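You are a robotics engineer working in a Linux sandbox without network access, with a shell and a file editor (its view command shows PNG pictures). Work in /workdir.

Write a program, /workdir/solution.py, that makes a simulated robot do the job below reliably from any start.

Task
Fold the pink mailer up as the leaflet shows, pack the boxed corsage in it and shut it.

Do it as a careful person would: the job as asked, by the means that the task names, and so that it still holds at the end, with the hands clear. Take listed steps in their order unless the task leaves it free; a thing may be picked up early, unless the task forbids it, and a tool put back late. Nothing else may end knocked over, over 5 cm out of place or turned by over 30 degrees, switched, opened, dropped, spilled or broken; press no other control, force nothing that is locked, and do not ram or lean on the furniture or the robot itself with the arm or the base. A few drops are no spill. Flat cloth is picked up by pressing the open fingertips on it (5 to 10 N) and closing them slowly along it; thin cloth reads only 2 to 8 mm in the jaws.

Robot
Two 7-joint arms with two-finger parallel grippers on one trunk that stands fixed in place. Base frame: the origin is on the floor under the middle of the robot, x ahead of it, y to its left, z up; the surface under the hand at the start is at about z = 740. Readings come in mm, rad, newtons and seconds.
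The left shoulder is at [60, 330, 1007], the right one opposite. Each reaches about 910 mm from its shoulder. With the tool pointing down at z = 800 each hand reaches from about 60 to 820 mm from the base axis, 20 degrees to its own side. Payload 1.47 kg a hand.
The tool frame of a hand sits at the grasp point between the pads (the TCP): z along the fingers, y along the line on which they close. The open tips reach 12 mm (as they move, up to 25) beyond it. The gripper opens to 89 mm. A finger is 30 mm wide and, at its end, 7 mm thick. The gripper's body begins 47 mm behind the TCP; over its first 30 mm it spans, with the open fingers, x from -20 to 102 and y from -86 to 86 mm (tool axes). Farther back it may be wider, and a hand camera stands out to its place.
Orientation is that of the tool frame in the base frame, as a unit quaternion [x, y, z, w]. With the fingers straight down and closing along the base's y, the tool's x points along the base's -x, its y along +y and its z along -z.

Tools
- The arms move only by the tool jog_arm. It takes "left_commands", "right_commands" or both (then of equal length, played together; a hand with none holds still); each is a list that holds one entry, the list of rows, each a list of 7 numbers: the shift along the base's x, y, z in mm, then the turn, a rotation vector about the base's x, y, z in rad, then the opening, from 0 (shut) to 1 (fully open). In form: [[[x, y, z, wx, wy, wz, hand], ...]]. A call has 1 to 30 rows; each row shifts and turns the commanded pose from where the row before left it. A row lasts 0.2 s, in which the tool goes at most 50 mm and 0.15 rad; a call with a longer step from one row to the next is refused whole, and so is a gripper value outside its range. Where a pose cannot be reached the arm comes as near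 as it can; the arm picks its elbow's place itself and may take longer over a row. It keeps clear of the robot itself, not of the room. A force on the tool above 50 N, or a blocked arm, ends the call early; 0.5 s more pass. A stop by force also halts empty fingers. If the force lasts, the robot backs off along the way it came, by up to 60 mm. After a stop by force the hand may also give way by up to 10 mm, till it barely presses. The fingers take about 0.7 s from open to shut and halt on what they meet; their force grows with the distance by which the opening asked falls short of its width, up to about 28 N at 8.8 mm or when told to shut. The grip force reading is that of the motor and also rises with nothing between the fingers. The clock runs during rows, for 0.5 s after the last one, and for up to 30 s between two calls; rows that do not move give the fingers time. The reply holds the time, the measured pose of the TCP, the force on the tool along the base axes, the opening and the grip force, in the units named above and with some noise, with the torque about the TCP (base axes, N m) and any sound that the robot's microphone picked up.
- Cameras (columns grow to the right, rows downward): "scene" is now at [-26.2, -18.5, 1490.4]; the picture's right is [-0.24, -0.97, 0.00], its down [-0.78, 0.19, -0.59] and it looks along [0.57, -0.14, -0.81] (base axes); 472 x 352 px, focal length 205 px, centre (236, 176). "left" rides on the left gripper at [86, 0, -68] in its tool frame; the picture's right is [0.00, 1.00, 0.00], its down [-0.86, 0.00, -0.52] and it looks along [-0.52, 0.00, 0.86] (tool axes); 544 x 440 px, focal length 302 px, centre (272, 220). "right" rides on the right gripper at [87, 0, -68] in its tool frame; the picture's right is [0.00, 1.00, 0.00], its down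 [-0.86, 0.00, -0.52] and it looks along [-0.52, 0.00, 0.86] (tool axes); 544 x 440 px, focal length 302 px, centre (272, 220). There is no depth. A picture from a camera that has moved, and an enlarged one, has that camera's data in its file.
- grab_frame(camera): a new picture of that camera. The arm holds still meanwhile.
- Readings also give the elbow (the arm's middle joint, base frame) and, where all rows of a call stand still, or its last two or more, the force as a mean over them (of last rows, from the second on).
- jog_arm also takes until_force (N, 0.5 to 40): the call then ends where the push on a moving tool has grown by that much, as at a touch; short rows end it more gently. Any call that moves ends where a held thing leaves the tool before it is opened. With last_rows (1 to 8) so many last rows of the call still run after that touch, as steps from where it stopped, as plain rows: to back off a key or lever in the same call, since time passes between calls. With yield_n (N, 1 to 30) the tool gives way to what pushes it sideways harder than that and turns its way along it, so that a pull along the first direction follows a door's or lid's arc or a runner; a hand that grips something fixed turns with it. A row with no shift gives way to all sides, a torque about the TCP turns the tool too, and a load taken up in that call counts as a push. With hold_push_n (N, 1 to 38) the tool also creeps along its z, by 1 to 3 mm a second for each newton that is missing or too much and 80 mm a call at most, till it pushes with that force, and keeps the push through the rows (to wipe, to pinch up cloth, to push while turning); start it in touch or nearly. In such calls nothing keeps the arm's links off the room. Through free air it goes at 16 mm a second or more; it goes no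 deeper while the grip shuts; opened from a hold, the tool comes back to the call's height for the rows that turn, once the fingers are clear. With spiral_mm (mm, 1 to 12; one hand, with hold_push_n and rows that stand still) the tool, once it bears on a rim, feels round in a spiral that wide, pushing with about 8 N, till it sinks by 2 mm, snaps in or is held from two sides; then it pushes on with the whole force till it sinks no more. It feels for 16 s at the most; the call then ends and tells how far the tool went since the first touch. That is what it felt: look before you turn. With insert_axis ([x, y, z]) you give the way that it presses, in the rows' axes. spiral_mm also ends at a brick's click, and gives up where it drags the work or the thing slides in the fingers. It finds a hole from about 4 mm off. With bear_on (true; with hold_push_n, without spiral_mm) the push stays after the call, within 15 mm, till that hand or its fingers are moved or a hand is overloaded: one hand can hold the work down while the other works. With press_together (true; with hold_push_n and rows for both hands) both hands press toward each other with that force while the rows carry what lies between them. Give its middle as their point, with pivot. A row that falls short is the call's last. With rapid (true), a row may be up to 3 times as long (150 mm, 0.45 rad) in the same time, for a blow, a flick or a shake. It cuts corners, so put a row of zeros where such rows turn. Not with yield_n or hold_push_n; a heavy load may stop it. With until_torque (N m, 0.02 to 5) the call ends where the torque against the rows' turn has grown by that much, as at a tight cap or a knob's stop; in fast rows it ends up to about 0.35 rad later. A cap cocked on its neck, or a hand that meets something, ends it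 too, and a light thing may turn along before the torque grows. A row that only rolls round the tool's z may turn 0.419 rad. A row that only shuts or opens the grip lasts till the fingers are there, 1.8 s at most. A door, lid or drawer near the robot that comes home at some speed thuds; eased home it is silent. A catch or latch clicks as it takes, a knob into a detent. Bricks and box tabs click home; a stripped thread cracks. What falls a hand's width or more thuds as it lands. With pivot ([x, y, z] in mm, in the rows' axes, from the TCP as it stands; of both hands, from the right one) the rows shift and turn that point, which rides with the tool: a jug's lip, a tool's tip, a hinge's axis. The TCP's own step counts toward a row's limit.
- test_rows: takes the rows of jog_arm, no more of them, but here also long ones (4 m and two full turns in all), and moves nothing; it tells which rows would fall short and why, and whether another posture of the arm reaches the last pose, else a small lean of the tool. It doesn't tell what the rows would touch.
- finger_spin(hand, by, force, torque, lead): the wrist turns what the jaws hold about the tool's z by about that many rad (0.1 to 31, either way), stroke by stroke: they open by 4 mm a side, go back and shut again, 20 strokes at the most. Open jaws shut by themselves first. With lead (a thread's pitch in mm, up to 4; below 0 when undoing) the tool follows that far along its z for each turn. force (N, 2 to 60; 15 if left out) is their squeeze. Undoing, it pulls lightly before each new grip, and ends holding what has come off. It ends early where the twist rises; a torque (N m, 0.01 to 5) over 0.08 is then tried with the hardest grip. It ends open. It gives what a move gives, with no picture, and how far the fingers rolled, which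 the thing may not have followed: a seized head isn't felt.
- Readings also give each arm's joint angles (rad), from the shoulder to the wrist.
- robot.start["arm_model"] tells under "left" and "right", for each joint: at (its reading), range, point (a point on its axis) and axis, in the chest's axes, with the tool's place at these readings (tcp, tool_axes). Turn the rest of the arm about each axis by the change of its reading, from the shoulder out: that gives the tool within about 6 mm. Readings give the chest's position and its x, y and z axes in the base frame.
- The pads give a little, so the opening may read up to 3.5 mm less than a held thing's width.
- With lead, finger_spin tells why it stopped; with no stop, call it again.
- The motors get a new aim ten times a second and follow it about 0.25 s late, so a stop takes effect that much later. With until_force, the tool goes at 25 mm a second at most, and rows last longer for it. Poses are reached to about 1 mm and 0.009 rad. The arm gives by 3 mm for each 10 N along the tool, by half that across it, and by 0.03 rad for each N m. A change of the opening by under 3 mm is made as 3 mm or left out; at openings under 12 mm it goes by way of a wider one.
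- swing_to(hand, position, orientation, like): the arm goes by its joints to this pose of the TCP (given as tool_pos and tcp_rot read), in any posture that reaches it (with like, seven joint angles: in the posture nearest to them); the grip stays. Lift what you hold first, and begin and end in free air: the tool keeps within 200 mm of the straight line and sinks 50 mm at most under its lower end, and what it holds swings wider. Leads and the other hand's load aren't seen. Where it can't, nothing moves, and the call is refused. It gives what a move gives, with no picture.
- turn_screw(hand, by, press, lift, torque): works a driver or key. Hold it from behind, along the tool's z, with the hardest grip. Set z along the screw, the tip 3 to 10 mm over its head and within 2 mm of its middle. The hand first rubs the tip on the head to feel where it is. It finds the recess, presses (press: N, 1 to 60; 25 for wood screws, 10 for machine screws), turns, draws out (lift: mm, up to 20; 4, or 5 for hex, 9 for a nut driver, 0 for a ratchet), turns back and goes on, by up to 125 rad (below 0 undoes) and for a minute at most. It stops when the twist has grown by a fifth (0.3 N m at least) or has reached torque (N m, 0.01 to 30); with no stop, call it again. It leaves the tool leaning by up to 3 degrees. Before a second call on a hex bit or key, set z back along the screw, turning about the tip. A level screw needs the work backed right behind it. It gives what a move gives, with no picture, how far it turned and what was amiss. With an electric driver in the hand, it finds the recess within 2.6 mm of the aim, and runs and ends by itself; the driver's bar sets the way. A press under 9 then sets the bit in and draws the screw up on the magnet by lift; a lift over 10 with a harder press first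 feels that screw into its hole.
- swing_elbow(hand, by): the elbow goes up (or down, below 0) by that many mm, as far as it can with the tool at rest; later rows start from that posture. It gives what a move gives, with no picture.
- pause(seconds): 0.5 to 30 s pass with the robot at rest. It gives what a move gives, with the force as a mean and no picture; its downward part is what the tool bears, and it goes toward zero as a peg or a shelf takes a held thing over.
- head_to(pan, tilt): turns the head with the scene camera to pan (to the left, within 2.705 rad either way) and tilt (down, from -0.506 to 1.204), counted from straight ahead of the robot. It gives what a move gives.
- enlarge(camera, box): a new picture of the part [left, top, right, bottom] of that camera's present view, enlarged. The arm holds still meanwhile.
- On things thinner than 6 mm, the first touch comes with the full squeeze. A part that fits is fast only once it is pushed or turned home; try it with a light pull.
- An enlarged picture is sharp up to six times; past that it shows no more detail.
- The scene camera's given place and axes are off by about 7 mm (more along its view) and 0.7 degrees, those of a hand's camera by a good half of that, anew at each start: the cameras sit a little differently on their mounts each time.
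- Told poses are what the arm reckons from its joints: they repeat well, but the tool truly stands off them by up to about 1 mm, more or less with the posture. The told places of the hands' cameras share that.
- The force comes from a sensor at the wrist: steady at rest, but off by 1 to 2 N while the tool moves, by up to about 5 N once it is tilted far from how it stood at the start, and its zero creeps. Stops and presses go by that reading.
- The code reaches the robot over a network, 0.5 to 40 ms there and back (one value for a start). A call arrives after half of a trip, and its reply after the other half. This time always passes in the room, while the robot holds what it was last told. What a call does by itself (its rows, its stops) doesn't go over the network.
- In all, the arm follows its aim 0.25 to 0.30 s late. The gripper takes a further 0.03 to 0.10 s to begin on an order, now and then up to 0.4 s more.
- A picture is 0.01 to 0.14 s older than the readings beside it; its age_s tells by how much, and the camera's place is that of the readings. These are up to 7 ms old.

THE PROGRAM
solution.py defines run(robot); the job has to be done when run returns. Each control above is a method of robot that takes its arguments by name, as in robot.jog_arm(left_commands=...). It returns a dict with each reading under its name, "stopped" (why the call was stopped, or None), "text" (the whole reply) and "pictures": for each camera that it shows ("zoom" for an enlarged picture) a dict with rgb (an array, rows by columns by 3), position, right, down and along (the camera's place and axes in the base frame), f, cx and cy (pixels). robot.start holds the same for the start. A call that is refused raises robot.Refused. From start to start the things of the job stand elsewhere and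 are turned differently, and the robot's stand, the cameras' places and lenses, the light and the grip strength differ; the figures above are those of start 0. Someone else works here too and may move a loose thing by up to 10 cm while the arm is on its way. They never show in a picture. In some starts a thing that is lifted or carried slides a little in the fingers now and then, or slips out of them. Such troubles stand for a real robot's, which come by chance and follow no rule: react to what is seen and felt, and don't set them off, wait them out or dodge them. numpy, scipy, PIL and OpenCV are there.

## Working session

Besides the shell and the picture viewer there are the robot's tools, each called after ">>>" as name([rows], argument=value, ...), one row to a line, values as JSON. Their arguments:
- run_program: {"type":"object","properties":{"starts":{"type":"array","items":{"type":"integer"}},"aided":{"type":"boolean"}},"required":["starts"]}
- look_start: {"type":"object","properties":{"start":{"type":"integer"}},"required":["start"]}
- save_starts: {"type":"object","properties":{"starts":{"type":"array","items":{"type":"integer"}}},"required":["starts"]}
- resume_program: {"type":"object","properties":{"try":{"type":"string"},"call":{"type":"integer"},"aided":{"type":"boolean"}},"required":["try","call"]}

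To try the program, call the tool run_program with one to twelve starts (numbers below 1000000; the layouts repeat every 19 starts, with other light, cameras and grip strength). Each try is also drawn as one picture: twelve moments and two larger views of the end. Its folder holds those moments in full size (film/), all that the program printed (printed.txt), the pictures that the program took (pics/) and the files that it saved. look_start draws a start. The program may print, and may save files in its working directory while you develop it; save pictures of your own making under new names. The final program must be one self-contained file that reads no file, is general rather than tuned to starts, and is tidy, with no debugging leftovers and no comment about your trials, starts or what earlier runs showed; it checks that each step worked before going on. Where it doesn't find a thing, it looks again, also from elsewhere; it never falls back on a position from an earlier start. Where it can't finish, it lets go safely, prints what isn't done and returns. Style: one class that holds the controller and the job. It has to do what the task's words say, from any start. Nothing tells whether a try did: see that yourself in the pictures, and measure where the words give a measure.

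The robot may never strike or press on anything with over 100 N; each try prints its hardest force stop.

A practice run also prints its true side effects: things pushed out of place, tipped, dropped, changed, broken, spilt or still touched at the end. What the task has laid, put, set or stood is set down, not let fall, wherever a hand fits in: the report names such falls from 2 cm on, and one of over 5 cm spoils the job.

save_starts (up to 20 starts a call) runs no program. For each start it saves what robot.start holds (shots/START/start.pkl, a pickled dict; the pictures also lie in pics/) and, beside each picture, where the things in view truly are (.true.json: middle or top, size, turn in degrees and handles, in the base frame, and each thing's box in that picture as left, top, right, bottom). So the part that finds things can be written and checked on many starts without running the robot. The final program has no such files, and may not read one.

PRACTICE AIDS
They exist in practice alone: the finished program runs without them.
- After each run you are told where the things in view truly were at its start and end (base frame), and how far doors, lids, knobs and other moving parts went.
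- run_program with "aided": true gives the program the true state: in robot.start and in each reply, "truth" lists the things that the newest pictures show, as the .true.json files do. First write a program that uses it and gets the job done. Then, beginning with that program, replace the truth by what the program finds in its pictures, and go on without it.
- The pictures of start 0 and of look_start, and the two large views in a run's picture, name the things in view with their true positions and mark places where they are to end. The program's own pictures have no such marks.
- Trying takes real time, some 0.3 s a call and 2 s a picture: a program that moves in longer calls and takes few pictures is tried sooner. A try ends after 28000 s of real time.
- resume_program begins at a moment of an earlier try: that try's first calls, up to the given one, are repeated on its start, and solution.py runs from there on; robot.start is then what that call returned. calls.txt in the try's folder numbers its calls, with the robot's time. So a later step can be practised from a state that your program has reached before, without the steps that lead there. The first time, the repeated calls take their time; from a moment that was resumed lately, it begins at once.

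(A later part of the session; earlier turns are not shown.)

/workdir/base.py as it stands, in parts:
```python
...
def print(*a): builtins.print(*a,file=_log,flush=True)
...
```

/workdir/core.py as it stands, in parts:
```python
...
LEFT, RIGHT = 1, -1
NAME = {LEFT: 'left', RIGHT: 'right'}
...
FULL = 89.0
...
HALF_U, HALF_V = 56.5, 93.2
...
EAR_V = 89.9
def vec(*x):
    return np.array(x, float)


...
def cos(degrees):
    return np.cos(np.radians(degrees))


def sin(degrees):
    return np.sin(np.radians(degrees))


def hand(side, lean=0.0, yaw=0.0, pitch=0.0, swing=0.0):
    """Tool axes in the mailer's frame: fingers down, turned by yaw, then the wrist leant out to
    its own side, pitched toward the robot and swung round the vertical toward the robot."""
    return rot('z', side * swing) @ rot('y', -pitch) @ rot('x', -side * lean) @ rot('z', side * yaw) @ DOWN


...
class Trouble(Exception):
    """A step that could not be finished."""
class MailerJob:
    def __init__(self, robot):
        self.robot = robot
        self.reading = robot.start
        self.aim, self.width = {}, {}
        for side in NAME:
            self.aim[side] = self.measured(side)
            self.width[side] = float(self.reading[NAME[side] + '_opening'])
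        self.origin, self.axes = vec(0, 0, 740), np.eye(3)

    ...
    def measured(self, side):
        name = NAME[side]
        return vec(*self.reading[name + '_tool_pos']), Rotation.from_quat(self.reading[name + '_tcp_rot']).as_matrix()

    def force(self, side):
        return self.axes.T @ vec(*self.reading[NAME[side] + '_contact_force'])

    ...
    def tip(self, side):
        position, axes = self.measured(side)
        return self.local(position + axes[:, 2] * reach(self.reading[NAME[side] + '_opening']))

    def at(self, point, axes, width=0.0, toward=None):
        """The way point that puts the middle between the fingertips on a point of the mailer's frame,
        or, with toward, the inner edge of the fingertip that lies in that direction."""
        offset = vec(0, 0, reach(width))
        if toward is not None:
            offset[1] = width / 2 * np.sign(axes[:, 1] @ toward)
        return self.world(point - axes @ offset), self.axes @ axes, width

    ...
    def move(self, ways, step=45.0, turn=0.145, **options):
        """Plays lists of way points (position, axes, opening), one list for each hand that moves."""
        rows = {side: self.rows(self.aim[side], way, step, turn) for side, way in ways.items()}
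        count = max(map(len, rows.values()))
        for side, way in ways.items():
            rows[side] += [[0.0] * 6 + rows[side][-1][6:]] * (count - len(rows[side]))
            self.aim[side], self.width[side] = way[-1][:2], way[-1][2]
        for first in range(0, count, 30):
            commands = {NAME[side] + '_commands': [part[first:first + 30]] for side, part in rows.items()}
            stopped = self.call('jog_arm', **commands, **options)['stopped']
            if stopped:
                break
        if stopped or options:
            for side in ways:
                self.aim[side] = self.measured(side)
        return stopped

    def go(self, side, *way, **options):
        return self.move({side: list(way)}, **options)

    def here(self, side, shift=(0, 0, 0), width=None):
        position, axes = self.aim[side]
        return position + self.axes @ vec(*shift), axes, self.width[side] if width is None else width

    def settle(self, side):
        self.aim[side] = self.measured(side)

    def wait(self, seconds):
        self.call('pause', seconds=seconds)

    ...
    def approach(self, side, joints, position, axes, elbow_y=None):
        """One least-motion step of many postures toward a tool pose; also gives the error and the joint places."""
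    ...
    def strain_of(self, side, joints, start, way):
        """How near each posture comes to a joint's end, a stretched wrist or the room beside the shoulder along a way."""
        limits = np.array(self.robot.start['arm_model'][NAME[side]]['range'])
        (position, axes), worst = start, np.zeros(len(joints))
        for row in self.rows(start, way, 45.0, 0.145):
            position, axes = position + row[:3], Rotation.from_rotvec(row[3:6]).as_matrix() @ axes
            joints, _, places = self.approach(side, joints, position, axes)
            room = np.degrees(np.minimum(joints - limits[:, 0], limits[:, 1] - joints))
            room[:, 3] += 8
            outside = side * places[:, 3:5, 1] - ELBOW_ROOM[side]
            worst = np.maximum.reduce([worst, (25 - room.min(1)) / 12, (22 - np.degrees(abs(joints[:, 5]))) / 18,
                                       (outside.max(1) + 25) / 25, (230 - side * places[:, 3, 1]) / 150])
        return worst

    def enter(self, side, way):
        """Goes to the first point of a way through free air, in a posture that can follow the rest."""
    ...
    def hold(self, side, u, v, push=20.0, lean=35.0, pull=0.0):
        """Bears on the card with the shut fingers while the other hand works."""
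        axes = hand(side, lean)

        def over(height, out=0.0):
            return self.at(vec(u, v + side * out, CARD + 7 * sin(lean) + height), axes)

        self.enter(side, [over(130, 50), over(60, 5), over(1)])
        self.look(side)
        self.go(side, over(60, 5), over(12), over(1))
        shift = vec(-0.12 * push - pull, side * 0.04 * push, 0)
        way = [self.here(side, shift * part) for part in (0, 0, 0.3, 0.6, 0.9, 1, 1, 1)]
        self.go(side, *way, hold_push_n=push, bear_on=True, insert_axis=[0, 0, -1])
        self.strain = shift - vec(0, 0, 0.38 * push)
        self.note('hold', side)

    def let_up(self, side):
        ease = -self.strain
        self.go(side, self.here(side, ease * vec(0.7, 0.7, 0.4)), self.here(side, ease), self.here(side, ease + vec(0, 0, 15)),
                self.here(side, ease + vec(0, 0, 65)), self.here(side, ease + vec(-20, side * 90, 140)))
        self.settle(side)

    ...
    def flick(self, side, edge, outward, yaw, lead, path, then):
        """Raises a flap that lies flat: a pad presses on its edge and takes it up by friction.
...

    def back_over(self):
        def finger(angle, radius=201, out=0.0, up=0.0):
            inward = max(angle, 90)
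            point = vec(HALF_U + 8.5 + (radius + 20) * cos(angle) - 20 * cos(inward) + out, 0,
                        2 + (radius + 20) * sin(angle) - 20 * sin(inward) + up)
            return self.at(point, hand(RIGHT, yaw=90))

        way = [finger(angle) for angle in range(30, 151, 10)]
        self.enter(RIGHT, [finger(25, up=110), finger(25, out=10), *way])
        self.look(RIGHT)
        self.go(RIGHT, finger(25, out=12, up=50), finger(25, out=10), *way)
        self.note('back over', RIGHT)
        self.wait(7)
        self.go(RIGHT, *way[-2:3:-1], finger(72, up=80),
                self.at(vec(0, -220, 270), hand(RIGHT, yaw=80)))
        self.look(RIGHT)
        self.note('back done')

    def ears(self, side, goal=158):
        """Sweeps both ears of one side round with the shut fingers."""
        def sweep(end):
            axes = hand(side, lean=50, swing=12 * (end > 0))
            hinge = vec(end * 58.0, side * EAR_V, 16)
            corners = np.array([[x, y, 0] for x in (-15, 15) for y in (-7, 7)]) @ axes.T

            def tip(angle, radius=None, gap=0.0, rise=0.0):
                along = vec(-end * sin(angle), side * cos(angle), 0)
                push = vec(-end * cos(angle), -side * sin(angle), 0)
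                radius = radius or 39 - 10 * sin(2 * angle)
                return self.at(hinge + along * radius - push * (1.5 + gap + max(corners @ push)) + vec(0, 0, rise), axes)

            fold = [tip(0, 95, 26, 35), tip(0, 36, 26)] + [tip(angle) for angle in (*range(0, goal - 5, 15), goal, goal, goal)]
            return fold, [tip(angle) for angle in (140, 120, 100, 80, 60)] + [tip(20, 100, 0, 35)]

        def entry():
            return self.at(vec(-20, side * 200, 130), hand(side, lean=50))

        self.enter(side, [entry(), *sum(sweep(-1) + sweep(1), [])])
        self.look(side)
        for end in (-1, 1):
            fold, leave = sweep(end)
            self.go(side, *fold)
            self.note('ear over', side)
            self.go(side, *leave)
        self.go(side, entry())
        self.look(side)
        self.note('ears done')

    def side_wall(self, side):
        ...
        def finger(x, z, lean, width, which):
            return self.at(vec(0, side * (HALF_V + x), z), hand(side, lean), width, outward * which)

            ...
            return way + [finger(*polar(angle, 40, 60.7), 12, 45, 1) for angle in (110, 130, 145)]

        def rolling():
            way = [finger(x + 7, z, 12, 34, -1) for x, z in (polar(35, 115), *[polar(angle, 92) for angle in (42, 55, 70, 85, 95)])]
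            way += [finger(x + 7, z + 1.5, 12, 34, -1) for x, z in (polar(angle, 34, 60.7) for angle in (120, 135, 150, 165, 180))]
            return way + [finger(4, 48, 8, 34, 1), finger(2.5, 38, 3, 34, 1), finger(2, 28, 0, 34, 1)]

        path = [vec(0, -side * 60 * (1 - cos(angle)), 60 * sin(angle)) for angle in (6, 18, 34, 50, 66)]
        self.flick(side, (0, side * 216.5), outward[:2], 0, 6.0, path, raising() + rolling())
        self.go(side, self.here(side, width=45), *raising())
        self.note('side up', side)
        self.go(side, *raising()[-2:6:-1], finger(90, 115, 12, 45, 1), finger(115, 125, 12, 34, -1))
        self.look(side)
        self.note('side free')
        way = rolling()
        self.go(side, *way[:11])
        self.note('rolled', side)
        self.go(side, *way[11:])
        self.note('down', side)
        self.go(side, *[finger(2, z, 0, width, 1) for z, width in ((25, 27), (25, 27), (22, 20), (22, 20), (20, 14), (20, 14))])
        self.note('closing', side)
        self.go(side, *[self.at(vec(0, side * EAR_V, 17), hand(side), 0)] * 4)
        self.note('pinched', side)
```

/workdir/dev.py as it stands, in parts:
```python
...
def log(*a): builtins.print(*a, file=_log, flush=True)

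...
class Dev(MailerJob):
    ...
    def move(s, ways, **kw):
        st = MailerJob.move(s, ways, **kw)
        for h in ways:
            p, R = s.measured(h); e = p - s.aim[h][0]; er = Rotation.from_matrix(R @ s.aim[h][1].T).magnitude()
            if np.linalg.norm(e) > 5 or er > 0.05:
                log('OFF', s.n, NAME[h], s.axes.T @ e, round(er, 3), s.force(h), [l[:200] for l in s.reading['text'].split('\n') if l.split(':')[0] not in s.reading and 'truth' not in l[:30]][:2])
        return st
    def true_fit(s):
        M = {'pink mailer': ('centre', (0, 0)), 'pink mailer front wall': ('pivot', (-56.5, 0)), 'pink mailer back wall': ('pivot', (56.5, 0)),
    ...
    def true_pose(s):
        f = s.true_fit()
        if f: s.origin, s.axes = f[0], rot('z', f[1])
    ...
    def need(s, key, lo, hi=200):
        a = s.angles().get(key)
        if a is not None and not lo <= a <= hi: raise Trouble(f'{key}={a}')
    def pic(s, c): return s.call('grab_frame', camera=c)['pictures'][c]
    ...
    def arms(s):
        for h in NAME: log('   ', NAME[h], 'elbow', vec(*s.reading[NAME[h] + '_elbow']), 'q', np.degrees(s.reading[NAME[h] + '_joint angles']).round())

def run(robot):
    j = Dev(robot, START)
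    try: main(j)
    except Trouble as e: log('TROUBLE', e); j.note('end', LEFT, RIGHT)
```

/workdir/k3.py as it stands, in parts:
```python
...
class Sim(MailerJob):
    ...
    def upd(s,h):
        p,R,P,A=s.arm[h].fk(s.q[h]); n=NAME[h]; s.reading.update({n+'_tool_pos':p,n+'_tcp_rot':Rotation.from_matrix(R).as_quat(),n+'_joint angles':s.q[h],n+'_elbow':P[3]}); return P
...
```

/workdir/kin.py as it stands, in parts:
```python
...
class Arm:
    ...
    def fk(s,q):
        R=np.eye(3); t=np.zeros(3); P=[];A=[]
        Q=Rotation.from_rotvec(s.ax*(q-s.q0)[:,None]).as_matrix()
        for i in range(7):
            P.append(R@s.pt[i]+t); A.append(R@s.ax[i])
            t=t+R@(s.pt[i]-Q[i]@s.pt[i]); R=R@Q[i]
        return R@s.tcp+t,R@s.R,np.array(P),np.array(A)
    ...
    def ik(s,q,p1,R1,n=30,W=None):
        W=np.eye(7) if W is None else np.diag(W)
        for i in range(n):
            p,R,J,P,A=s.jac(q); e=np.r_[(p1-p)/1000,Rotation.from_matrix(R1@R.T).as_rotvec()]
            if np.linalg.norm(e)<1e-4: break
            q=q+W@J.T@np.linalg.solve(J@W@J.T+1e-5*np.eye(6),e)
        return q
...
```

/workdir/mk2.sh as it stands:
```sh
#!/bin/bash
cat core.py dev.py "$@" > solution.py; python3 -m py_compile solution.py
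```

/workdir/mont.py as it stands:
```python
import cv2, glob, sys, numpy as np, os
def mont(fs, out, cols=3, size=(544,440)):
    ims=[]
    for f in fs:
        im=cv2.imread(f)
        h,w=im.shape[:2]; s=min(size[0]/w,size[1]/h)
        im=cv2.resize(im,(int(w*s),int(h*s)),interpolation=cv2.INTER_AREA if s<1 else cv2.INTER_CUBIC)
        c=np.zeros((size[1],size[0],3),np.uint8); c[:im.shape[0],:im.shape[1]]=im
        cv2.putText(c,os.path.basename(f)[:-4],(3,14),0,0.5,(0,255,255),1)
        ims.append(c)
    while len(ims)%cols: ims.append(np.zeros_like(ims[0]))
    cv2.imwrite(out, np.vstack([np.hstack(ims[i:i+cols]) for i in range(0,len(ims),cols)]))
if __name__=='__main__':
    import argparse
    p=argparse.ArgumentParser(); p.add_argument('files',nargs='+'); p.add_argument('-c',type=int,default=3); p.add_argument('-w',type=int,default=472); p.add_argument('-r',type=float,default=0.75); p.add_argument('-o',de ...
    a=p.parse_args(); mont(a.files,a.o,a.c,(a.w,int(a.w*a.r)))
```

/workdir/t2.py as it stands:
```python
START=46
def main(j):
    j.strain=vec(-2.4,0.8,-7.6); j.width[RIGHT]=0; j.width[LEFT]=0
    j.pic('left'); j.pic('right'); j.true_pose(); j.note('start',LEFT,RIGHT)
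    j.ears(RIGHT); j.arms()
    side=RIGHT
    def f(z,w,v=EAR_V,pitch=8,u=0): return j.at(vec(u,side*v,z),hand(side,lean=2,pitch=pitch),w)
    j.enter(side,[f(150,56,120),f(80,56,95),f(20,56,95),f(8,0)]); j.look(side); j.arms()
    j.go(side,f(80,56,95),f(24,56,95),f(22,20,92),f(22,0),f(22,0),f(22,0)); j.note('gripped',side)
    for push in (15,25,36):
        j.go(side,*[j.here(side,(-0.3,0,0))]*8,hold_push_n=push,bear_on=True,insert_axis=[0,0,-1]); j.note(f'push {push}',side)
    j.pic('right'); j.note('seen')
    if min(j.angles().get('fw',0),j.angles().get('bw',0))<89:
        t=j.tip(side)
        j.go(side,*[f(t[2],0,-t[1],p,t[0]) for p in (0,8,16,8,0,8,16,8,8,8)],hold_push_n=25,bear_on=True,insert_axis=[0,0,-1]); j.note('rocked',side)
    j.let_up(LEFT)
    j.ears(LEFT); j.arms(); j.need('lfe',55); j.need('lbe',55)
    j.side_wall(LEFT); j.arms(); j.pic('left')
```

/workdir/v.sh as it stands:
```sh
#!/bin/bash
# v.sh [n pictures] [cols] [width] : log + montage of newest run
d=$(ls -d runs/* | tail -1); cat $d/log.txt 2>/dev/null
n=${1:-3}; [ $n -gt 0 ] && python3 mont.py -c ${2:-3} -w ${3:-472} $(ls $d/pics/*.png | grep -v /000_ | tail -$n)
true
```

```bash
cd /workdir; ./v.sh 4 2 544
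```

```text
[48 89s] start l[  0.1 135.3   5.5] F[-1.6 -2.8 21.3] w0 r[   0.3 -219.3  269.2] F[ 0.2  0.1 -0.4] w0 bw=80 fw=80 lid=8 tf=2 | d[0. 0.] 0.0 
[48 89s] plan right stay 10.15 best 1.11 [ -7. -27.  22. 165.  78.  59. 140.] bw=80 fw=80 lid=8 tf=2 | d[0. 0.] 0.0 
OFF 52 right [ -70.7 -132.1   40.1] 0.003 [ 0.3 -0.2 -0.4] []
[52 97s] ear over r[ -95.6 -185.9   56.1] F[ 0.3 -0.2 -0.4] w0 bw=80 fw=80 | d[0. 0.] 0.0 
OFF 53 right [-41.6 -20.4   4.8] 0.003 [ 0.4  0.  -0.3] []
OFF 54 right [-41.5 -20.1   5.1] 0.005 [ 0.2  0.  -0.4] []
[54 102s] ear over r[-15.9 -73.5  21.2] F[ 0.2  0.  -0.4] w0 bw=80 fw=80 | d[0. 0.] 0.0 
OFF 55 right [-41.7 -20.5   5.1] 0.006 [ 0.3 -0.2 -0.5] []
OFF 56 right [-41.5 -20.8   4.8] 0.006 [-0.1 -0.3 -0.3] []
[57 106s] ears done bw=80 fw=80 lid=8 | d[0. 0.] 0.0 
    left elbow [ 142.1  340.9 1293.1] q [-10.   6.   3. 155.  61.  47. 117.]
    right elbow [ -87.2 -361.  1264. ] q [ 12. -41.   0. 175.  67.  54. 148.]
[57 106s] plan right stay 9.91 best 0.27 [ -19.  -26.   66.  139.   26.   48. -148.] bw=80 fw=80 lid=8 | d[0. 0.] 0.0 
    left elbow [ 142.1  340.9 1293.1] q [-10.   6.   3. 155.  61.  47. 117.]
    right elbow [ -20.  -258.9 1285. ] q [ -16.  -24.   63.  139.   23.   47. -146.]
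[61 116s] gripped r[  0.1 -90.2  21.3] F[ 0.3 -0.3 -0.1] w0 bw=80 fw=80 | d[ 0.1 -0. ] 0.1 
[62 118s] push 15 r[ -1.  -90.    4.4] F[-3.4 -4.9 14.4] w0 bw=80 fw=80 | d[ 0.1 -0. ] 0.1 
[63 120s] push 25 r[ -0.9 -89.8   4.2] F[-5.4 -8.1 24.8] w0 bw=80 fw=80 | d[ 0.3 -0. ] 0.1 
[64 122s] push 36 r[ -0.8 -89.8   4. ] F[ -7.1 -11.9  38.6] w0 bw=80 fw=80 | d[ 0.3 -0. ] 0.1 
[65 122s] seen bw=80 fw=80 | d[ 0.3 -0. ] 0.1 
[66 125s] rocked r[  0.3 -88.8   4.6] F[-4.5 -6.9 26.7] w0 bw=79 fw=80 | d[0.7 0.2] 0.4 
OFF 67 left [-2.5  0.9 -6.4] 0.007 [ 0.1 -0.1 -0.5] []
[70 133s] ear over l[-24.5  53.1  15.7] F[ 0.5  0.3 -0.5] w0 bw=79 fw=75 lfe=156 | d[0.9 0.5] -0.5 
[72 140s] ear over l[26.3 52.9 15.9] F[-0.6  0.4 -0.1] w0 bw=75 fw=75 lbe=153 lfe=80 | d[0.6 0.9] -0.3 
[75 143s] ears done bw=75 fw=75 lfe=80 lid=7 | d[0. 0.] 0.0 
    left elbow [  54.9  339.1 1304. ] q [-18. -10. -11. 150.  41.  75. 126.]
    right elbow [  56.2 -179.  1264. ] q [ -73.  -23.  129.  139.   31.   22. -146.]
[75 143s] plan left stay 3.76 best 0.29 [  69.  -49.  -58.  154.  -43.   64. -139.] bw=75 fw=75 lfe=80 lid=7 | d[0. 0.] 0.0 
[81 156s] flicked 0.5 l[  0.4 131.1  58.2] F[-0.   2.8  3.3] w89 bw=75 fw=75 lbe=79 lfe=80 liw=58 lwt=15 | d[ 0.6 -0.1] -0.2 
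[82 157s] released bw=75 fw=75 lbe=79 lfe=80 liw=25 | d[ 0.8 -0.1] 0.0 
[83 160s] side up l[ 0.6 38.2 89. ] F[0.5 0.2 1.7] w45 fw=75 lbe=85 lfe=85 lid=7 liw=67 low=77 lwt=15 | d[0.7 0.3] -0.1 
[85 163s] side free bw=74 fw=75 lfe=80 lid=7 liw=31 low=36 | d[0. 0.] 0.0 
[86 166s] rolled l[ 0.9 83.1 60.1] F[ 1.9 -0.5  2.7] w34 bw=74 fw=75 lbe=89 lfe=89 liw=86 low=88 | d[0. 0.] 0.0 
[87 167s] down l[ 1.  76.2 32.3] F[-2.6 -0.4 12.6] w36 bw=74 fw=75 lbe=90 lfe=90 liw=121 low=90 | d[0. 0.] 0.0 
OFF 88 left [ 1.6 -9.2  7.9] 0.016 [ -4.2 -14.6  19.9] []
[88 169s] closing l[ 1.7 78.7 28.4] F[ -4.2 -14.6  19.9] w32 bw=74 fw=75 lbe=89 lfe=89 liw=117 low=90 | d[0.4 0.6] -0.1 
OFF 89 left [ 1.6 -9.8  9.7] 0.024 [ -5.2 -14.4  24.7] []
[89 170s] pinched l[ 1.7 79.5 26.4] F[ -5.2 -14.4  24.7] w31 bw=75 fw=76 lbe=89 lfe=89 liw=115 low=90 | d[0.4 0.8] -0.2 
    left elbow [ 137.   434.  1275.1] q [ 103.  -25.  -83.  155.  -43.   36. -126.]
    right elbow [  56.9 -178.  1263.1] q [ -73.  -23.  129.  139.   31.   22. -146.]
```

```bash
cd /workdir && cat k3.py; cat kin.py | head -60
```

```text
from kin import *
import time
class Sim(MailerJob):
    def __init__(s,i):
        MailerJob.__init__(s,Fake(i)); s.reading=dict(s.reading); s.arm={h:Arm(s.robot.start,h) for h in NAME}; s.q={h:s.arm[h].q0 for h in NAME}
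    def note(s,t,*a): print('  ',t)
    def upd(s,h):
        p,R,P,A=s.arm[h].fk(s.q[h]); n=NAME[h]; s.reading.update({n+'_tool_pos':p,n+'_tcp_rot':Rotation.from_matrix(R).as_quat(),n+'_joint angles':s.q[h],n+'_elbow':P[3]}); return P
    def call(s,tool,**k):
        if tool=='swing_to':
            h=LEFT if k['hand']=='left' else RIGHT; q1=np.array(k['like'])
            F=[s.arm[h].fk(s.q[h]+(q1-s.q[h])*t) for t in np.linspace(0,1,20)]
            print('   swing: max elbow',max(h*f[2][3][1] for f in F).round(),'min z',min(f[0][2] for f in F).round(),'dq',np.degrees(q1-s.q[h]).round())
            s.q[h]=q1; s.upd(h)
        if tool=='jog_arm':
            for h in NAME:
                for r in k.get(NAME[h]+'_commands',[[]])[0]:
                    p,R,_,_=s.arm[h].fk(s.q[h]); s.q[h]=s.arm[h].ik(s.q[h],p+r[:3],Rotation.from_rotvec(r[3:6]).as_matrix()@R); P=s.upd(h)
                    s.lo=np.minimum(s.lo,np.r_[np.degrees(s.q[h]),P[3][1],P[4][1]]); s.hi=np.maximum(s.hi,np.r_[np.degrees(s.q[h]),P[3][1],P[4][1]])
        return {'stopped':None}
    def phase(s,name,h,way):
        t=time.time(); s.lo=np.full(9,999.); s.hi=-s.lo; s.enter(h,way); t=time.time()-t; s.lo=np.full(9,999.); s.hi=-s.lo; s.go(h,*way)
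        print(name,NAME[h],f'{t:.2f}s',' '.join(f'{a:.0f}..{b:.0f}' for a,b in zip(s.lo,s.hi)))
if __name__=='__main__':
  for x,y in((320,140),(440,70)):
    j=Sim(3); j.origin=vec(x,y,740); print('---',x,y)
    P=lambda u,v,z,R:j.at(vec(u,v,z),R)
    j.phase('hold',LEFT,[P(35,80,120,hand(LEFT,35)),P(35,30,4,hand(LEFT,35))])
    j.phase('front',RIGHT,[P(-75,-35,100,hand(RIGHT,yaw=90)),P(-75,-35,0,hand(RIGHT,yaw=90)),P(23,-55,40,hand(RIGHT,28,yaw=90)),P(-60,-55,100,hand(RIGHT,yaw=90))])
    j.phase('back',RIGHT,[P(170,-100,100,hand(RIGHT,yaw=109)),P(170,-100,0,hand(RIGHT,yaw=109)),P(130,-100,80,hand(RIGHT,yaw=109,pitch=30)),P(170,-100,0,hand(RIGHT,yaw=90)),P(-12,-100,135,hand(RIGHT,yaw=90)),P(200,0,130,hand(RIGHT,yaw=90)),P(-160,0,100,hand(RIGHT,yaw=90)),P(100,0,240,hand(RIGHT,yaw=90))])
    for h in (RIGHT,LEFT):
        j.phase('ears',h,[P(-60,h*190,130,hand(h,50)),P(-90,h*126,20,hand(h,50)),P(-20,h*55,20,hand(h,50)),P(0,h*175,70,hand(h,50)),P(90,h*126,20,hand(h,50,swing=12)),P(20,h*55,20,hand(h,50,swing=12)),P(0,h*175,90,hand(h,50))])
        if h==RIGHT: j.phase('hold',RIGHT,[P(0,-80,120,hand(RIGHT,35)),P(0,-35,4,hand(RIGHT,35))])
    for h in (LEFT,RIGHT):
        j.phase('side',h,[P(0,h*180,130,hand(h)),P(0,h*180,0,hand(h)),P(0,h*40,110,hand(h)),P(0,h*170,90,hand(h,10)),P(0,h*85,62,hand(h,10)),P(0,h*90,15,hand(h))])
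import pickle, numpy as np
from core import *
np.set_printoptions(precision=1,suppress=True,linewidth=200)
class Arm:
    def __init__(s,start,side):
        m=start['arm_model'][NAME[side]]; s.q0=np.array(m['at']); s.lim=np.array(m['range']); s.c=np.array(start['chest position'])
        s.pt=np.array(m['point'])+s.c; s.ax=np.array(m['axis']); s.ax/=np.linalg.norm(s.ax,axis=1)[:,None]; s.tcp=np.array(m['tcp'])+s.c
        s.R=Rotation.from_matrix(np.array(m['tool_axes']).T).as_matrix(); s.side=side
    def fk(s,q):
        R=np.eye(3); t=np.zeros(3); P=[];A=[]
        Q=Rotation.from_rotvec(s.ax*(q-s.q0)[:,None]).as_matrix()
        for i in range(7):
            P.append(R@s.pt[i]+t); A.append(R@s.ax[i])
            t=t+R@(s.pt[i]-Q[i]@s.pt[i]); R=R@Q[i]
        return R@s.tcp+t,R@s.R,np.array(P),np.array(A)
    def jac(s,q):
        p,R,P,A=s.fk(q); return p,R,np.vstack([np.cross(A,p-P).T/1000,A.T]),P,A
    def ik(s,q,p1,R1,n=30,W=None):
        W=np.eye(7) if W is None else np.diag(W)
        for i in range(n):
            p,R,J,P,A=s.jac(q); e=np.r_[(p1-p)/1000,Rotation.from_matrix(R1@R.T).as_rotvec()]
            if np.linalg.norm(e)<1e-4: break
            q=q+W@J.T@np.linalg.solve(J@W@J.T+1e-5*np.eye(6),e)
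        return q
    def follow(s,q,p1,R1,n=20,W=None):
        p,R,_,_=s.fk(q); rv=Rotation.from_matrix(R1@R.T).as_rotvec()
        for t in np.linspace(0,1,n+1)[1:]: q=s.ik(q,p+(p1-p)*t,Rotation.from_rotvec(rv*t).as_matrix()@R,W=W)
        return q
class Fake:
    def __init__(s,i): s.start=pickle.load(open(f'shots/{i}/start.pkl','rb'))
if __name__=='__main__':
    r=Fake(3); j=MailerJob(r); j.origin=vec(344,89,740); j.axes=rot('z',-7)
    a=Arm(r.start,RIGHT); print(a.fk(a.q0)[2], r.start['right_elbow'], np.degrees(a.lim))
    q=a.follow(a.q0,*j.at(vec(-75,-90,150),hand(RIGHT,yaw=90),FULL)[:2]); print(np.degrees(q),a.fk(q)[2][3],'obs [46 -10 14 139 3 51 -26] 51 -322 1304')
    a=Arm(r.start,LEFT)
    q=a.follow(a.q0,*j.at(vec(35,100,130),hand(LEFT,35))[:2]); q=a.follow(q,*j.at(vec(35,55,4),hand(LEFT,35))[:2]); print(np.degrees(q),a.fk(q)[2][3],'obs [110 -47 -111 153 -30 18 -164] 183 528 1193')
    q=a.follow(q,*j.at(vec(0,130,5),hand(LEFT,45))[:2]); print(np.degrees(q),a.fk(q)[2][3],'obs [78 -77 -110 153 -55 44 -162] 47 623 1058')
```

```bash
cd /workdir && python3 - <<'E'
c=open('core.py').read()
c=c.replace("axes = hand(side, lean=50, swing=12 * (end > 0))","axes = hand(side, lean=45, swing=12 if end > 0 else -18)")
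c=c.replace("return self.at(vec(-20, side * 200, 130), hand(side, lean=50))","return self.at(vec(0, side * 180, 130), hand(side, lean=40))")
c=c.replace("fold = [tip(0, 95, 26, 35), tip(0, 36, 26)]","fold = [tip(0, 85, 20, 35), tip(0, 36, 20)]")
c=c.replace("""        if stopped or options:
            for side in ways:
                self.aim[side] = self.measured(side)
""","""        for side in ways:
            if stopped or options or np.linalg.norm(self.measured(side)[0] - self.aim[side][0]) > 8 + np.linalg.norm(self.force(side)):
                self.settle(side)
""")
a=c.index("    def ears(self")
c=c[:a]+'''    def grip_ears(self, side):
        """Pinches the tips of two folded ears and presses them down, which holds both walls upright."""
        def jaws(z, width, out=0.0):
            return self.at(vec(0, side * (EAR_V + out), z), hand(side, lean=2, pitch=8), width)

        self.enter(side, [jaws(150, 56, 30), jaws(80, 56, 5), jaws(8, 0)])
        self.look(side)
        self.go(side, jaws(80, 56, 5), jaws(24, 56, 5), jaws(22, 20, 2), *[jaws(22, 0)] * 3)
        self.note('gripped', side)

'''+c[a:]
open('core.py','w').write(c)
d=open('dev.py').read()
d=d.replace("""        st = MailerJob.move(s, ways, **kw)
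        for h in ways:
            p, R = s.measured(h); e = p - s.aim[h][0]; er = Rotation.from_matrix(R @ s.aim[h][1].T).magnitude()
            if np.linalg.norm(e) > 5 or er > 0.05:
                log('OFF', s.n, NAME[h], s.axes.T @ e, round(er, 3), s.force(h), [l[:200] for l in s.reading['text'].split('\\n') if l.split(':')[0] not in s.reading and 'truth' not in l[:30]][:2])
""","""        st = MailerJob.move(s, ways, **kw)
        for h in ways:
            p, R = s.measured(h); e = p - ways[h][-1][0]; er = Rotation.from_matrix(R @ ways[h][-1][1].T).magnitude()
            if (np.linalg.norm(e) > 5 or er > 0.05) and not kw:
                log('OFF', s.n, NAME[h], s.axes.T @ e, round(er, 3), s.force(h), s.reading['text'][:150] if np.linalg.norm(e) > 25 else '')
                if np.linalg.norm(e) > 25: s.arms(); raise Trouble('short')
""")
open('dev.py','w').write(d)
E
cat > k4.py <<'E'
# offline posture check of the real steps: python3 k4.py x,y x,y ...
from k3 import *
import sys
class S(Sim):
    def look(s,*a): pass
    def note(s,t,*a):
        if t.startswith('plan') and V: print('    ',t)
    def call(s,tool,**k):
        if tool=='swing_to':
            h=LEFT if k['hand']=='left' else RIGHT; q1=np.array(k['like'])
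            F=[s.arm[h].fk(s.q[h]+(q1-s.q[h])*t) for t in np.linspace(0,1,20)]
            s.sw+=f" swing{NAME[h][0]}(dq{np.abs(np.degrees(q1-s.q[h])).max():.0f} e{max(h*f[2][3][1] for f in F):.0f})"
            s.q[h]=q1; s.upd(h); return {'stopped':None}
        if tool=='jog_arm':
            for h in NAME:
                for r in k.get(NAME[h]+'_commands',[[]])[0]:
                    p,R,_,_=s.arm[h].fk(s.q[h]); s.q[h]=s.arm[h].ik(s.q[h],p+r[:3],Rotation.from_rotvec(r[3:6]).as_matrix()@R); P=s.upd(h); s.rowsn+=1
                    s.reading[NAME[h]+'_opening']=r[6]*FULL
                    s.tr.setdefault(h,[]).append(np.r_[np.degrees(s.q[h]),h*P[3][1],h*P[4][1]])
        return {'stopped':None}
    def do(s,name,*a,**k):
        s.tr={}; s.sw=''; s.rowsn=0; getattr(s,name)(*a,**k)
        for h,t in s.tr.items():
            t=np.array(t); print(f"{name:10s}{NAME[h][0]} rows{s.rowsn:3d} q4<{t[:,3].max():.0f} q6 {t[:,5].min():.0f}..{t[:,5].max():.0f} q7 {t[:,6].min():.0f}..{t[:,6].max():.0f} |q135|<{np.abs(t[:,[0,2,4]]).max():.0f} elbow {t[:,7].min():.0f}..{t[:,7].max():.0f} wrist<{t[:,8].max():.0f}",s.sw)
V='-v' in sys.argv
def seq(j):
    j.do('hold',LEFT,22,30,35); j.do('front_wall'); j.do('back_wall'); j.do('let_up',LEFT); j.do('hold',LEFT,0,135,20,40); j.do('back_over')
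    j.do('ears',RIGHT); j.do('grip_ears',RIGHT); j.do('let_up',LEFT); j.do('ears',LEFT); j.do('side_wall',LEFT); j.do('side_wall',RIGHT)
if __name__=='__main__':
  for a in sys.argv[1:]:
    if a=='-v': continue
    x,y=map(float,a.split(',')); j=S(3); j.origin=vec(x,y,740); print('---',x,y); seq(j)
E
python3 k4.py 335,100 400,80
```

```text
--- 335.0 100.0
hold      l rows 14 q4<158 q6 32..56 q7 128..152 |q135|<78 elbow 310..318 wrist<307  swingl(dq311 e402)
front_wallr rows 52 q4<141 q6 18..47 q7 -101..-17 |q135|<121 elbow 166..294 wrist<53  swingr(dq125 e331)
back_wall r rows 49 q4<132 q6 44..81 q7 -75..-26 |q135|<115 elbow 117..277 wrist<49 
let_up    l rows  8 q4<160 q6 33..65 q7 130..153 |q135|<77 elbow 311..319 wrist<347 
hold      l rows 15 q4<162 q6 45..68 q7 117..145 |q135|<64 elbow 314..336 wrist<420 
back_over r rows 36 q4<129 q6 48..92 q7 -68..-31 |q135|<127 elbow 112..492 wrist<190 
ears      r rows 56 q4<166 q6 19..52 q7 107..152 |q135|<129 elbow 275..313 wrist<243  swingr(dq186 e492)
grip_ears r rows  9 q4<141 q6 28..46 q7 -144..-96 |q135|<82 elbow 270..303 wrist<80  swingr(dq296 e298)
let_up    l rows  8 q4<162 q6 46..74 q7 117..137 |q135|<63 elbow 317..336 wrist<459 
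ears      l rows 57 q4<168 q6 41..70 q7 109..139 |q135|<93 elbow 319..350 wrist<437 
side_wall l rows 73 q4<164 q6 26..68 q7 -150..-120 |q135|<97 elbow 429..556 wrist<418  swingl(dq276 e535)
side_wall r rows 73 q4<129 q6 -52..-32 q7 -3..30 |q135|<166 elbow 124..285 wrist<168  swingr(dq125 e294)
--- 400.0 80.0
hold      l rows 14 q4<146 q6 30..53 q7 135..153 |q135|<70 elbow 314..316 wrist<287  swingl(dq312 e402)
front_wallr rows 52 q4<138 q6 15..48 q7 -90..-4 |q135|<65 elbow 204..281 wrist<82  swingr(dq117 e331)
back_wall r rows 49 q4<127 q6 44..82 q7 -62..-34 |q135|<53 elbow 191..270 wrist<70 
let_up    l rows  8 q4<148 q6 31..60 q7 137..152 |q135|<68 elbow 313..315 wrist<327 
hold      l rows 15 q4<150 q6 44..65 q7 122..146 |q135|<64 elbow 318..340 wrist<401 
back_over r rows 39 q4<51 q6 86..163 q7 -70..-21 |q135|<67 elbow 116..196 wrist<178 
ears      r rows 56 q4<156 q6 17..52 q7 116..149 |q135|<112 elbow 297..332 wrist<265  swingr(dq226 e319)
grip_ears r rows  9 q4<136 q6 26..43 q7 -138..-114 |q135|<36 elbow 277..300 wrist<100  swingr(dq287 e301)
let_up    l rows  8 q4<150 q6 44..71 q7 123..138 |q135|<63 elbow 324..340 wrist<440 
ears      l rows 57 q4<156 q6 38..67 q7 112..139 |q135|<90 elbow 322..356 wrist<418 
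side_wall l rows 73 q4<151 q6 40..65 q7 -145..-116 |q135|<121 elbow 448..569 wrist<404  swingl(dq271 e535)
side_wall r rows 73 q4<119 q6 -57..-39 q7 -13..19 |q135|<157 elbow 119..253 wrist<207  swingr(dq129 e277)
```

```bash
cd /workdir && python3 - <<'E'
c=open('core.py').read()
a=c.index("    def back_over(self):"); b=c.index("    def grip_ears(self")
c=c[:a]+'''    def back_over(self):
        def pad(angle, out=0.0, up=0.0):
            inward = max(angle, 90)
            point = vec(HALF_U + 221 * cos(angle) - 20 * cos(inward) + out, np.interp(angle, (30, 90), (-45, -10)),
                        221 * sin(angle) - 20 * sin(inward) + up)
            return self.at(point, hand(RIGHT, np.interp(angle, (30, 100), (14, 0)), 90), FULL, vec(1, 0, 0))

        way = [pad(angle) for angle in range(30, 151, 10)]
        self.enter(RIGHT, [pad(27, 5, 80), pad(27, 10), *way])
        self.look(RIGHT)
        self.go(RIGHT, pad(27, 12, 40), pad(27, 10), *way)
        self.note('back over', RIGHT)
        self.wait(7)
        self.go(RIGHT, *way[-2:3:-1], pad(70, 0, 65), self.at(vec(20, -200, 240), hand(RIGHT, 15, 80), 0))
        self.look(RIGHT)
        self.note('back done')

'''+c[b:]
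c=c.replace("""            joints, _, places = self.approach(side, joints, position, axes)
""","""            joints, _, places = self.approach(side, joints, position, axes)
""").replace("room[:, 3] += 8","room[:, 3] = np.minimum(room[:, 3] + 8, np.degrees(joints[:, 3]) - 20)")
open('core.py','w').write(c)
E
python3 k4.py 335,100 400,80 | grep -E "back|ears  |---"; sed -i 's/^    j.ears(RIGHT); j.arms()/    j.ears(RIGHT); j.arms(); j.need("rfe",60); j.need("rbe",60)/' t2.py; ./mk2.sh t2.py
```

```text
--- 335.0 100.0
back_wall r rows 49 q4<132 q6 44..81 q7 -75..-26 |q135|<115 elbow 117..277 wrist<49 
back_over r rows 32 q4<139 q6 43..71 q7 -84..-19 |q135|<129 elbow 138..514 wrist<232 
ears      r rows 56 q4<165 q6 49..78 q7 118..148 |q135|<125 elbow 129..241 wrist<238  swingr(dq189 e515)
ears      l rows 57 q4<168 q6 41..70 q7 109..139 |q135|<93 elbow 319..350 wrist<437 
--- 400.0 80.0
back_wall r rows 49 q4<127 q6 44..82 q7 -62..-34 |q135|<53 elbow 191..270 wrist<70 
back_over r rows 32 q4<133 q6 43..71 q7 -80..-24 |q135|<62 elbow 210..364 wrist<215 
ears      r rows 56 q4<155 q6 48..72 q7 117..143 |q135|<124 elbow 142..278 wrist<258  swingr(dq223 e364)
ears      l rows 57 q4<156 q6 38..67 q7 112..139 |q135|<90 elbow 322..356 wrist<418 
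```

>>> resume_program(try="024_start3", call=46, aided=true)

```text
start 3: the program ran to its end; ended at 175 s after 43 calls; force stops 0; side effects: mailer is still touched; mailer right front ear is still touched; mailer left front ear is still touched; mailer lid is still touched; mailer right dust is still touched; mailer left dust is still touched; picture: runs/027_start3/film.png
truly, at the start (base frame, mm): pink mailer middle [344.0, 89.0, 741.0], turned -97.0 degrees; boxed corsage middle [502.0, -124.0, 757.0], turned 157.0 degrees; pink mailer inside top [348.0, 88.0, 743.0], turned -97.0 degrees; pink mailer right back ear middle [413.0, -36.0, 741.0], turned to 0.0 degrees (shut 90.0, open 0.0); pink mailer right lid wing middle [501.0, -35.0, 741.0], turned to 0.0 degrees (shut 90.0, open 0.0); pink mailer right inner wall middle [320.0, -98.0, 741.0], turned to 0.0 degrees (shut 90.0, open 0.0); pink mailer right wall top middle [324.0, -66.0, 741.0], turned to 0.0 degrees (shut 90.0, open 0.0); pink mailer right outer wall middle [328.0, -33.0, 741.0], turned to -0.0 degrees (shut 90.0, open 0.0); pink mailer left inner wall middle [367.0, 275.0, 741.0], turned to 0.0 degrees (shut 90.0, open 0.0); pink mailer left wall top middle [363.0, 243.0, 741.0], turned to 0.0 degrees (shut 90.0, open 0.0); pink mailer left outer wall middle [359.0, 211.0, 741.0], turned to -0.0 degrees (shut 90.0, open 0.0); pink mailer left back ear middle [442.0, 192.0, 741.0], turned to 0.0 degrees (shut 90.0, open 0.0); pink mailer left front ear middle [274.0, 213.0, 741.0], turned to -0.0 degrees (shut 90.0, open 0.0); pink mailer lid middle [513.0, 67.0, 741.0], turned to -0.0 degrees (shut 90.0, open 0.0); pink mailer back wall middle [429.0, 78.0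, 741.0], turned to -0.0 degrees (shut 90.0, open 0.0); pink mailer left lid wing middle [527.0, 170.0, 741.0], turned to 0.0 degrees (shut 90.0, open 0.0)
truly, at the end (base frame, mm): pink mailer middle [354.0, 98.0, 741.0], turned -95.0 degrees; boxed corsage middle [460.0, -204.0, 757.0], turned 160.0 degrees; pink mailer inside top [358.0, 98.0, 743.0], turned -95.0 degrees; pink mailer right front ear middle [315.0, 12.0, 769.0], turned to 91.3 degrees (shut 90.0, open 0.0); pink mailer right back ear middle [377.0, 7.0, 769.0], turned to 92.1 degrees (shut 90.0, open 0.0); pink mailer left back ear middle [393.0, 186.0, 769.0], turned to 87.1 degrees (shut 90.0, open 0.0); pink mailer left front ear middle [332.0, 191.0, 769.0], turned to 88.4 degrees (shut 90.0, open 0.0); pink mailer right outer wall middle [343.0, -24.0, 742.0], turned to 0.4 degrees (shut 90.0, open 0.0); pink mailer left outer wall middle [365.0, 221.0, 741.0], turned to 0.0 degrees (shut 90.0, open 0.0); pink mailer left lid wing middle [402.0, 197.0, 854.0], turned to 13.3 degrees (shut 90.0, open 0.0); pink mailer right wall top middle [340.0, -57.0, 742.0], turned to -0.3 degrees (shut 90.0, open 0.0); pink mailer left wall top middle [368.0, 253.0, 742.0], turned to 3.5 degrees (shut 90.0, open 0.0); pink mailer left inner wall middle [371.0, 282.0, 756.0], turned to 26.0 degrees (shut 90.0, open 0.0); pink mailer right inner wall middle [337.0, -89.0, 742.0], turned to 0.2 degrees (shut 90.0, open 0.0); pink mailer front wall middle [299.0, 103.0, 771.0], turned to 91.2 degrees (shut 90.0, open 0.0); pink mailer back wall middle [410.0, 93.0, 771.0], turned to 91.0 degrees (shut 90.0, open 0.0)
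truly, parts that move: pink mailer right back ear turns from 90 (shut) to 0 (open) degrees: 0 at the start, -1.1 to 152.8 on the way, 92.1 at the end; pink mailer right lid wing turns from 90 (shut) to 0 (open) degrees: 0 at the start, -3.1 to 1.3 on the way, -2.7 at the end; pink mailer right inner wall turns from 90 (shut) to 0 (open) degrees: 0 at the start, 0 to 0.3 on the way, 0.2 at the end; pink mailer right wall top turns from 90 (shut) to 0 (open) degrees: 0 at the start, -0.3 to 0 on the way, -0.3 at the end; pink mailer right outer wall turns from 90 (shut) to 0 (open) degrees: -0 at the start, -0 to 8.1 on the way, 0.4 at the end; pink mailer left inner wall turns from 90 (shut) to 0 (open) degrees: 0 at the start, 0 to 56.3 on the way, 26 at the end; pink mailer left wall top turns from 90 (shut) to 0 (open) degrees: 0 at the start, 0 to 17.5 on the way, 3.5 at the end; pink mailer left outer wall turns from 90 (shut) to 0 (open) degrees: -0 at the start, -9.6 to -0 on the way, 0 at the end
```

```bash
cd /workdir; ./v.sh 4 2 544
```

```text
[48 89s] start l[ -0.2 135.4   5.5] F[-1.6 -2.8 21.3] w0 r[   0.2 -219.2  269.3] F[ 0.2  0.1 -0.4] w0 bw=80 fw=80 lid=8 tf=2 | d[0. 0.] 0.0 
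[48 89s] plan right stay 7.91 best 0.55 [ -4. -24.  28. 159.  72.  50. 153.] bw=80 fw=80 lid=8 tf=2 | d[0. 0.] 0.0 
[52 100s] ear over r[-25.8 -53.2  16.6] F[ 1.  -0.3 -0.2] w0 bw=80 fw=75 rfe=155 | d[0.5 0.3] 0.3 
[54 106s] ear over r[ 25.  -53.3  16.5] F[-0.4 -0.2 -0.1] w0 bw=75 fw=75 lid=7 rbe=153 rfe=80 | d[-0.3  0.7] -0.1 
[57 109s] ears done fw=75 rbe=79 rfe=80 | d[0. 0.] 0.0 
    left elbow [ 142.   341.1 1293. ] q [-10.   6.   3. 155.  61.  47. 117.]
    right elbow [ -18.1 -304.9 1292.8] q [ -2. -25.  26. 159.  71.  48. 154.]
[57 109s] plan right stay 6.26 best 0.00 [   8.  -14.   41.  140.    6.   44. -133.] fw=75 rbe=79 rfe=80 | d[0. 0.] 0.0 
    left elbow [ 142.   341.1 1293. ] q [-10.   6.   3. 155.  61.  47. 117.]
    right elbow [  30.  -304.9 1301.9] q [  13.  -13.   36.  140.    4.   44. -131.]
[61 120s] gripped r[  0.3 -90.5  21.6] F[ 1.5 -0.5 -0.2] w3 bw=75 fw=75 rbe=89 rfe=89 | d[-0.   0.1] -0.0 
[62 122s] push 15 r[  0.5 -87.2  21.4] F[ 1.5 -1.9 14.4] w4 bw=75 fw=75 rbe=93 rfe=93 | d[-0.   0.1] -0.0 
[63 124s] push 25 r[  1.  -87.   13.4] F[-0.6 -3.  18.2] w4 bw=82 fw=83 rbe=93 rfe=93 | d[-0.   0.1] -0.0 
[64 126s] push 36 r[  0.8 -89.    4.8] F[ -3.4 -13.1  37.1] w3 bw=91 fw=92 lwt=2 rbe=91 rfe=91 | d[-0.   0.3] -0.0 
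[65 126s] seen bw=91 fw=92 lwt=2 rbe=91 rfe=91 | d[-0.   0.3] -0.0 
OFF 66 left [-1.4  0.5 -6.6] 0.012 [ 0.   0.  -0.7] 
OFF 69 left [2.6 5.2 1.6] 0.038 [ 1.3 11.8  1.2] 
[69 135s] ear over l[-22.6  58.   18.1] F[ 1.3 11.8  1.2] w0 bw=91 fw=92 lfe=153 llw=25 low=-2 rbe=92 rfe=91 row=5 | d[0.8 0.8] -0.6 TILT4 
[71 142s] ear over l[24.4 53.8 15.9] F[-1.1 -0.1 -0.5] w0 bw=91 fw=92 lbe=160 lfe=78 llw=9 low=-2 rbe=91 rfe=91 row=3 | d[-0.9  2.7] 0.8 TILT2 
[74 146s] ears done bw=91 fw=92 lfe=62 lid=5 llw=9 rbe=91 rfe=91 row=3 | d[0. 0.] 0.0 TILT2 
    left elbow [  27.   326.1 1302.9] q [-14. -16.  -5. 152.  40.  66. 135.]
    right elbow [ 178.9 -269.2 1272.9] q [ 14.  18.  35. 138. -36.  25. -97.]
[74 146s] plan left stay 3.77 best 0.24 [  67.  -50.  -57.  155.  -43.   64. -138.] bw=91 fw=92 lfe=62 lid=5 llw=9 rbe=91 rfe=91 row=3 | d[0. 0.] 0.0 TILT2 
[80 159s] flicked 1.7 l[  1.2 133.6  58.9] F[1.2 9.8 3.6] w89 fw=91 lbe=83 lfe=79 liw=56 llw=9 low=-10 lwt=18 rbe=91 rfe=91 row=4 | d[ 0.3 -0.1] -0.2 TILT3 
[81 160s] released bw=91 fw=91 lbe=83 lfe=78 liw=24 lwt=4 rbe=91 rfe=91 row=3 | d[ 0.4 -0. ] -0.2 TILT2 
OFF 82 left [4.3 3.8 6.4] 0.05 [-0.5 16.1 12.3] 
[82 164s] side up l[ 4.9 41.4 94.9] F[-0.5 16.1 12.3] w45 bw=91 fw=91 lbe=83 lfe=78 lid=6 llw=9 rbe=92 rfe=91 row=8 | d[ 0.8 -0.6] -0.5 TILT7 
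[84 167s] side free bw=91 fw=91 lid=7 liw=26 llw=9 lwt=4 rbe=91 rfe=91 row=3 | d[0. 0.] 0.0 TILT2 
[85 170s] rolled l[ 0.2 82.7 58.6] F[ 0.3 -0.2  0.1] w34 bw=91 fw=91 lbe=83 lfe=78 llw=9 lwt=4 rbe=91 rfe=91 row=3 | d[0. 0.] 0.0 TILT2 
OFF 86 left [11.4  3.7  7.9] 0.081 [ 6.8 16.6 18. ] 
[86 171s] down l[12.1 80.2 35.9] F[ 6.8 16.6 18. ] w34 fw=91 lbe=83 lfe=78 liw=26 llw=16 lwt=4 rbe=92 rfe=92 rlw=-3 row=2 | d[ 4.8 -4.9] -3.1 TILT1 
OFF 87 left [11.7 -1.2 10.5] 0.059 [ 6.4  7.6 23.6] 
[87 173s] closing l[12.7 85.9 30.6] F[ 6.4  7.6 23.6] w14 fw=91 lbe=83 lfe=82 liw=26 llw=14 lwt=4 rbe=92 rfe=91 rlw=-3 | d[ 4.3 -5. ] -2.7 
OFF 88 left [12.3 -3.2 13.2] 0.06 [ 3.1  5.6 32.7] 
[88 174s] pinched l[13.3 85.7 29.9] F[ 3.1  5.6 32.7] w5 fw=91 lbe=87 lfe=88 liw=26 llw=13 lwt=4 rbe=92 rfe=91 rlw=-3 | d[ 4.3 -5. ] -2.7 
    left elbow [ 125.9  436.9 1277. ] q [  98.  -25.  -81.  156.  -44.   34. -127.]
    right elbow [ 177.  -267.1 1274.1] q [ 15.  17.  34. 138. -38.  26. -96.]
```

```bash
cd /workdir
python3 - <<'E'
c=open('core.py').read()
a=c.index("        shift = vec(-0.12 * push - pull"); b=c.index("    def let_up(self")
c=c[:a]+'''        self.bear(side, push, vec(-0.12 * push - pull, side * 0.04 * push, 0))
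        self.note('hold', side)

    def bear(self, side, push, shift, sink=0.0):
        """Presses down and stays so; shift makes up for the way in which the arm gives sideways."""
        press = dict(hold_push_n=push, bear_on=True, insert_axis=[0, 0, -1])
        idle = self.force(side)
        parts = ((0, 0.3), (0.1, 0.6), (0.3, 0.9), (0.6, 1), (0.9, 1), (1, 1), (1, 1), (1, 1)) + ((1, 1),) * int(sink / 3)
        self.go(side, *[self.here(side, shift * across - vec(0, 0, sink * down)) for across, down in parts], **press)
        ease = (self.force(side) - idle) * vec(0.55, 0.55, 0)
        self.note('pressed', side)
        if np.linalg.norm(ease) > 2:
            self.go(side, *[self.here(side, ease * part) for part in (0.5, 1, 1)], **press)
            shift = shift + ease
        self.strain[side] = shift - vec(0, 0, 0.38 * push)

'''+c[b:]
c=c.replace("ease = -self.strain\n","ease = -self.strain[side]\n").replace("self.aim, self.width = {}, {}","self.aim, self.width, self.strain = {}, {}, {}")
c=c.replace("hand(side, lean=2, pitch=8), width)","hand(side, lean=-1, pitch=8), width)")
c=c.replace("axes = hand(side, lean=45, swing=12 if end > 0 else -18)","axes = hand(side, lean=50, swing=12 if end > 0 else -14 + 4 * side)")
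c=c.replace("return self.at(vec(0, side * (HALF_V + x), z), hand(side, lean), width, outward * which)","return self.at(vec(-8, side * (HALF_V + x), z + 2), hand(side, lean, pitch=12), width, outward * which)")
c=c.replace("self.flick(side, (0, side * 216.5)","self.flick(side, (-24, side * 216.5)")
c=c.replace("self.at(vec(0, side * EAR_V, 17), hand(side), 0)","self.at(vec(-8, side * EAR_V, 17), hand(side, pitch=12), 0)")
open('core.py','w').write(c)
E
cat > t2.py <<'E'
START=46
def main(j):
    j.strain[LEFT]=vec(-2.4,0.8,-7.6); j.width[RIGHT]=0; j.width[LEFT]=0
    j.pic('left'); j.pic('right'); j.true_pose(); j.note('start',LEFT,RIGHT)
    j.ears(RIGHT); j.need("rfe",60); j.need("rbe",60)
    j.grip_ears(RIGHT)
    j.let_up(LEFT)
    j.ears(LEFT); j.need('lfe',55); j.need('lbe',55)
    j.bear(RIGHT,28,vec(-2,-6,0),14); j.note('held',RIGHT)
    j.side_wall(LEFT); j.arms(); j.pic('left')
E
./mk2.sh t2.py
```

```text
(no output)
```

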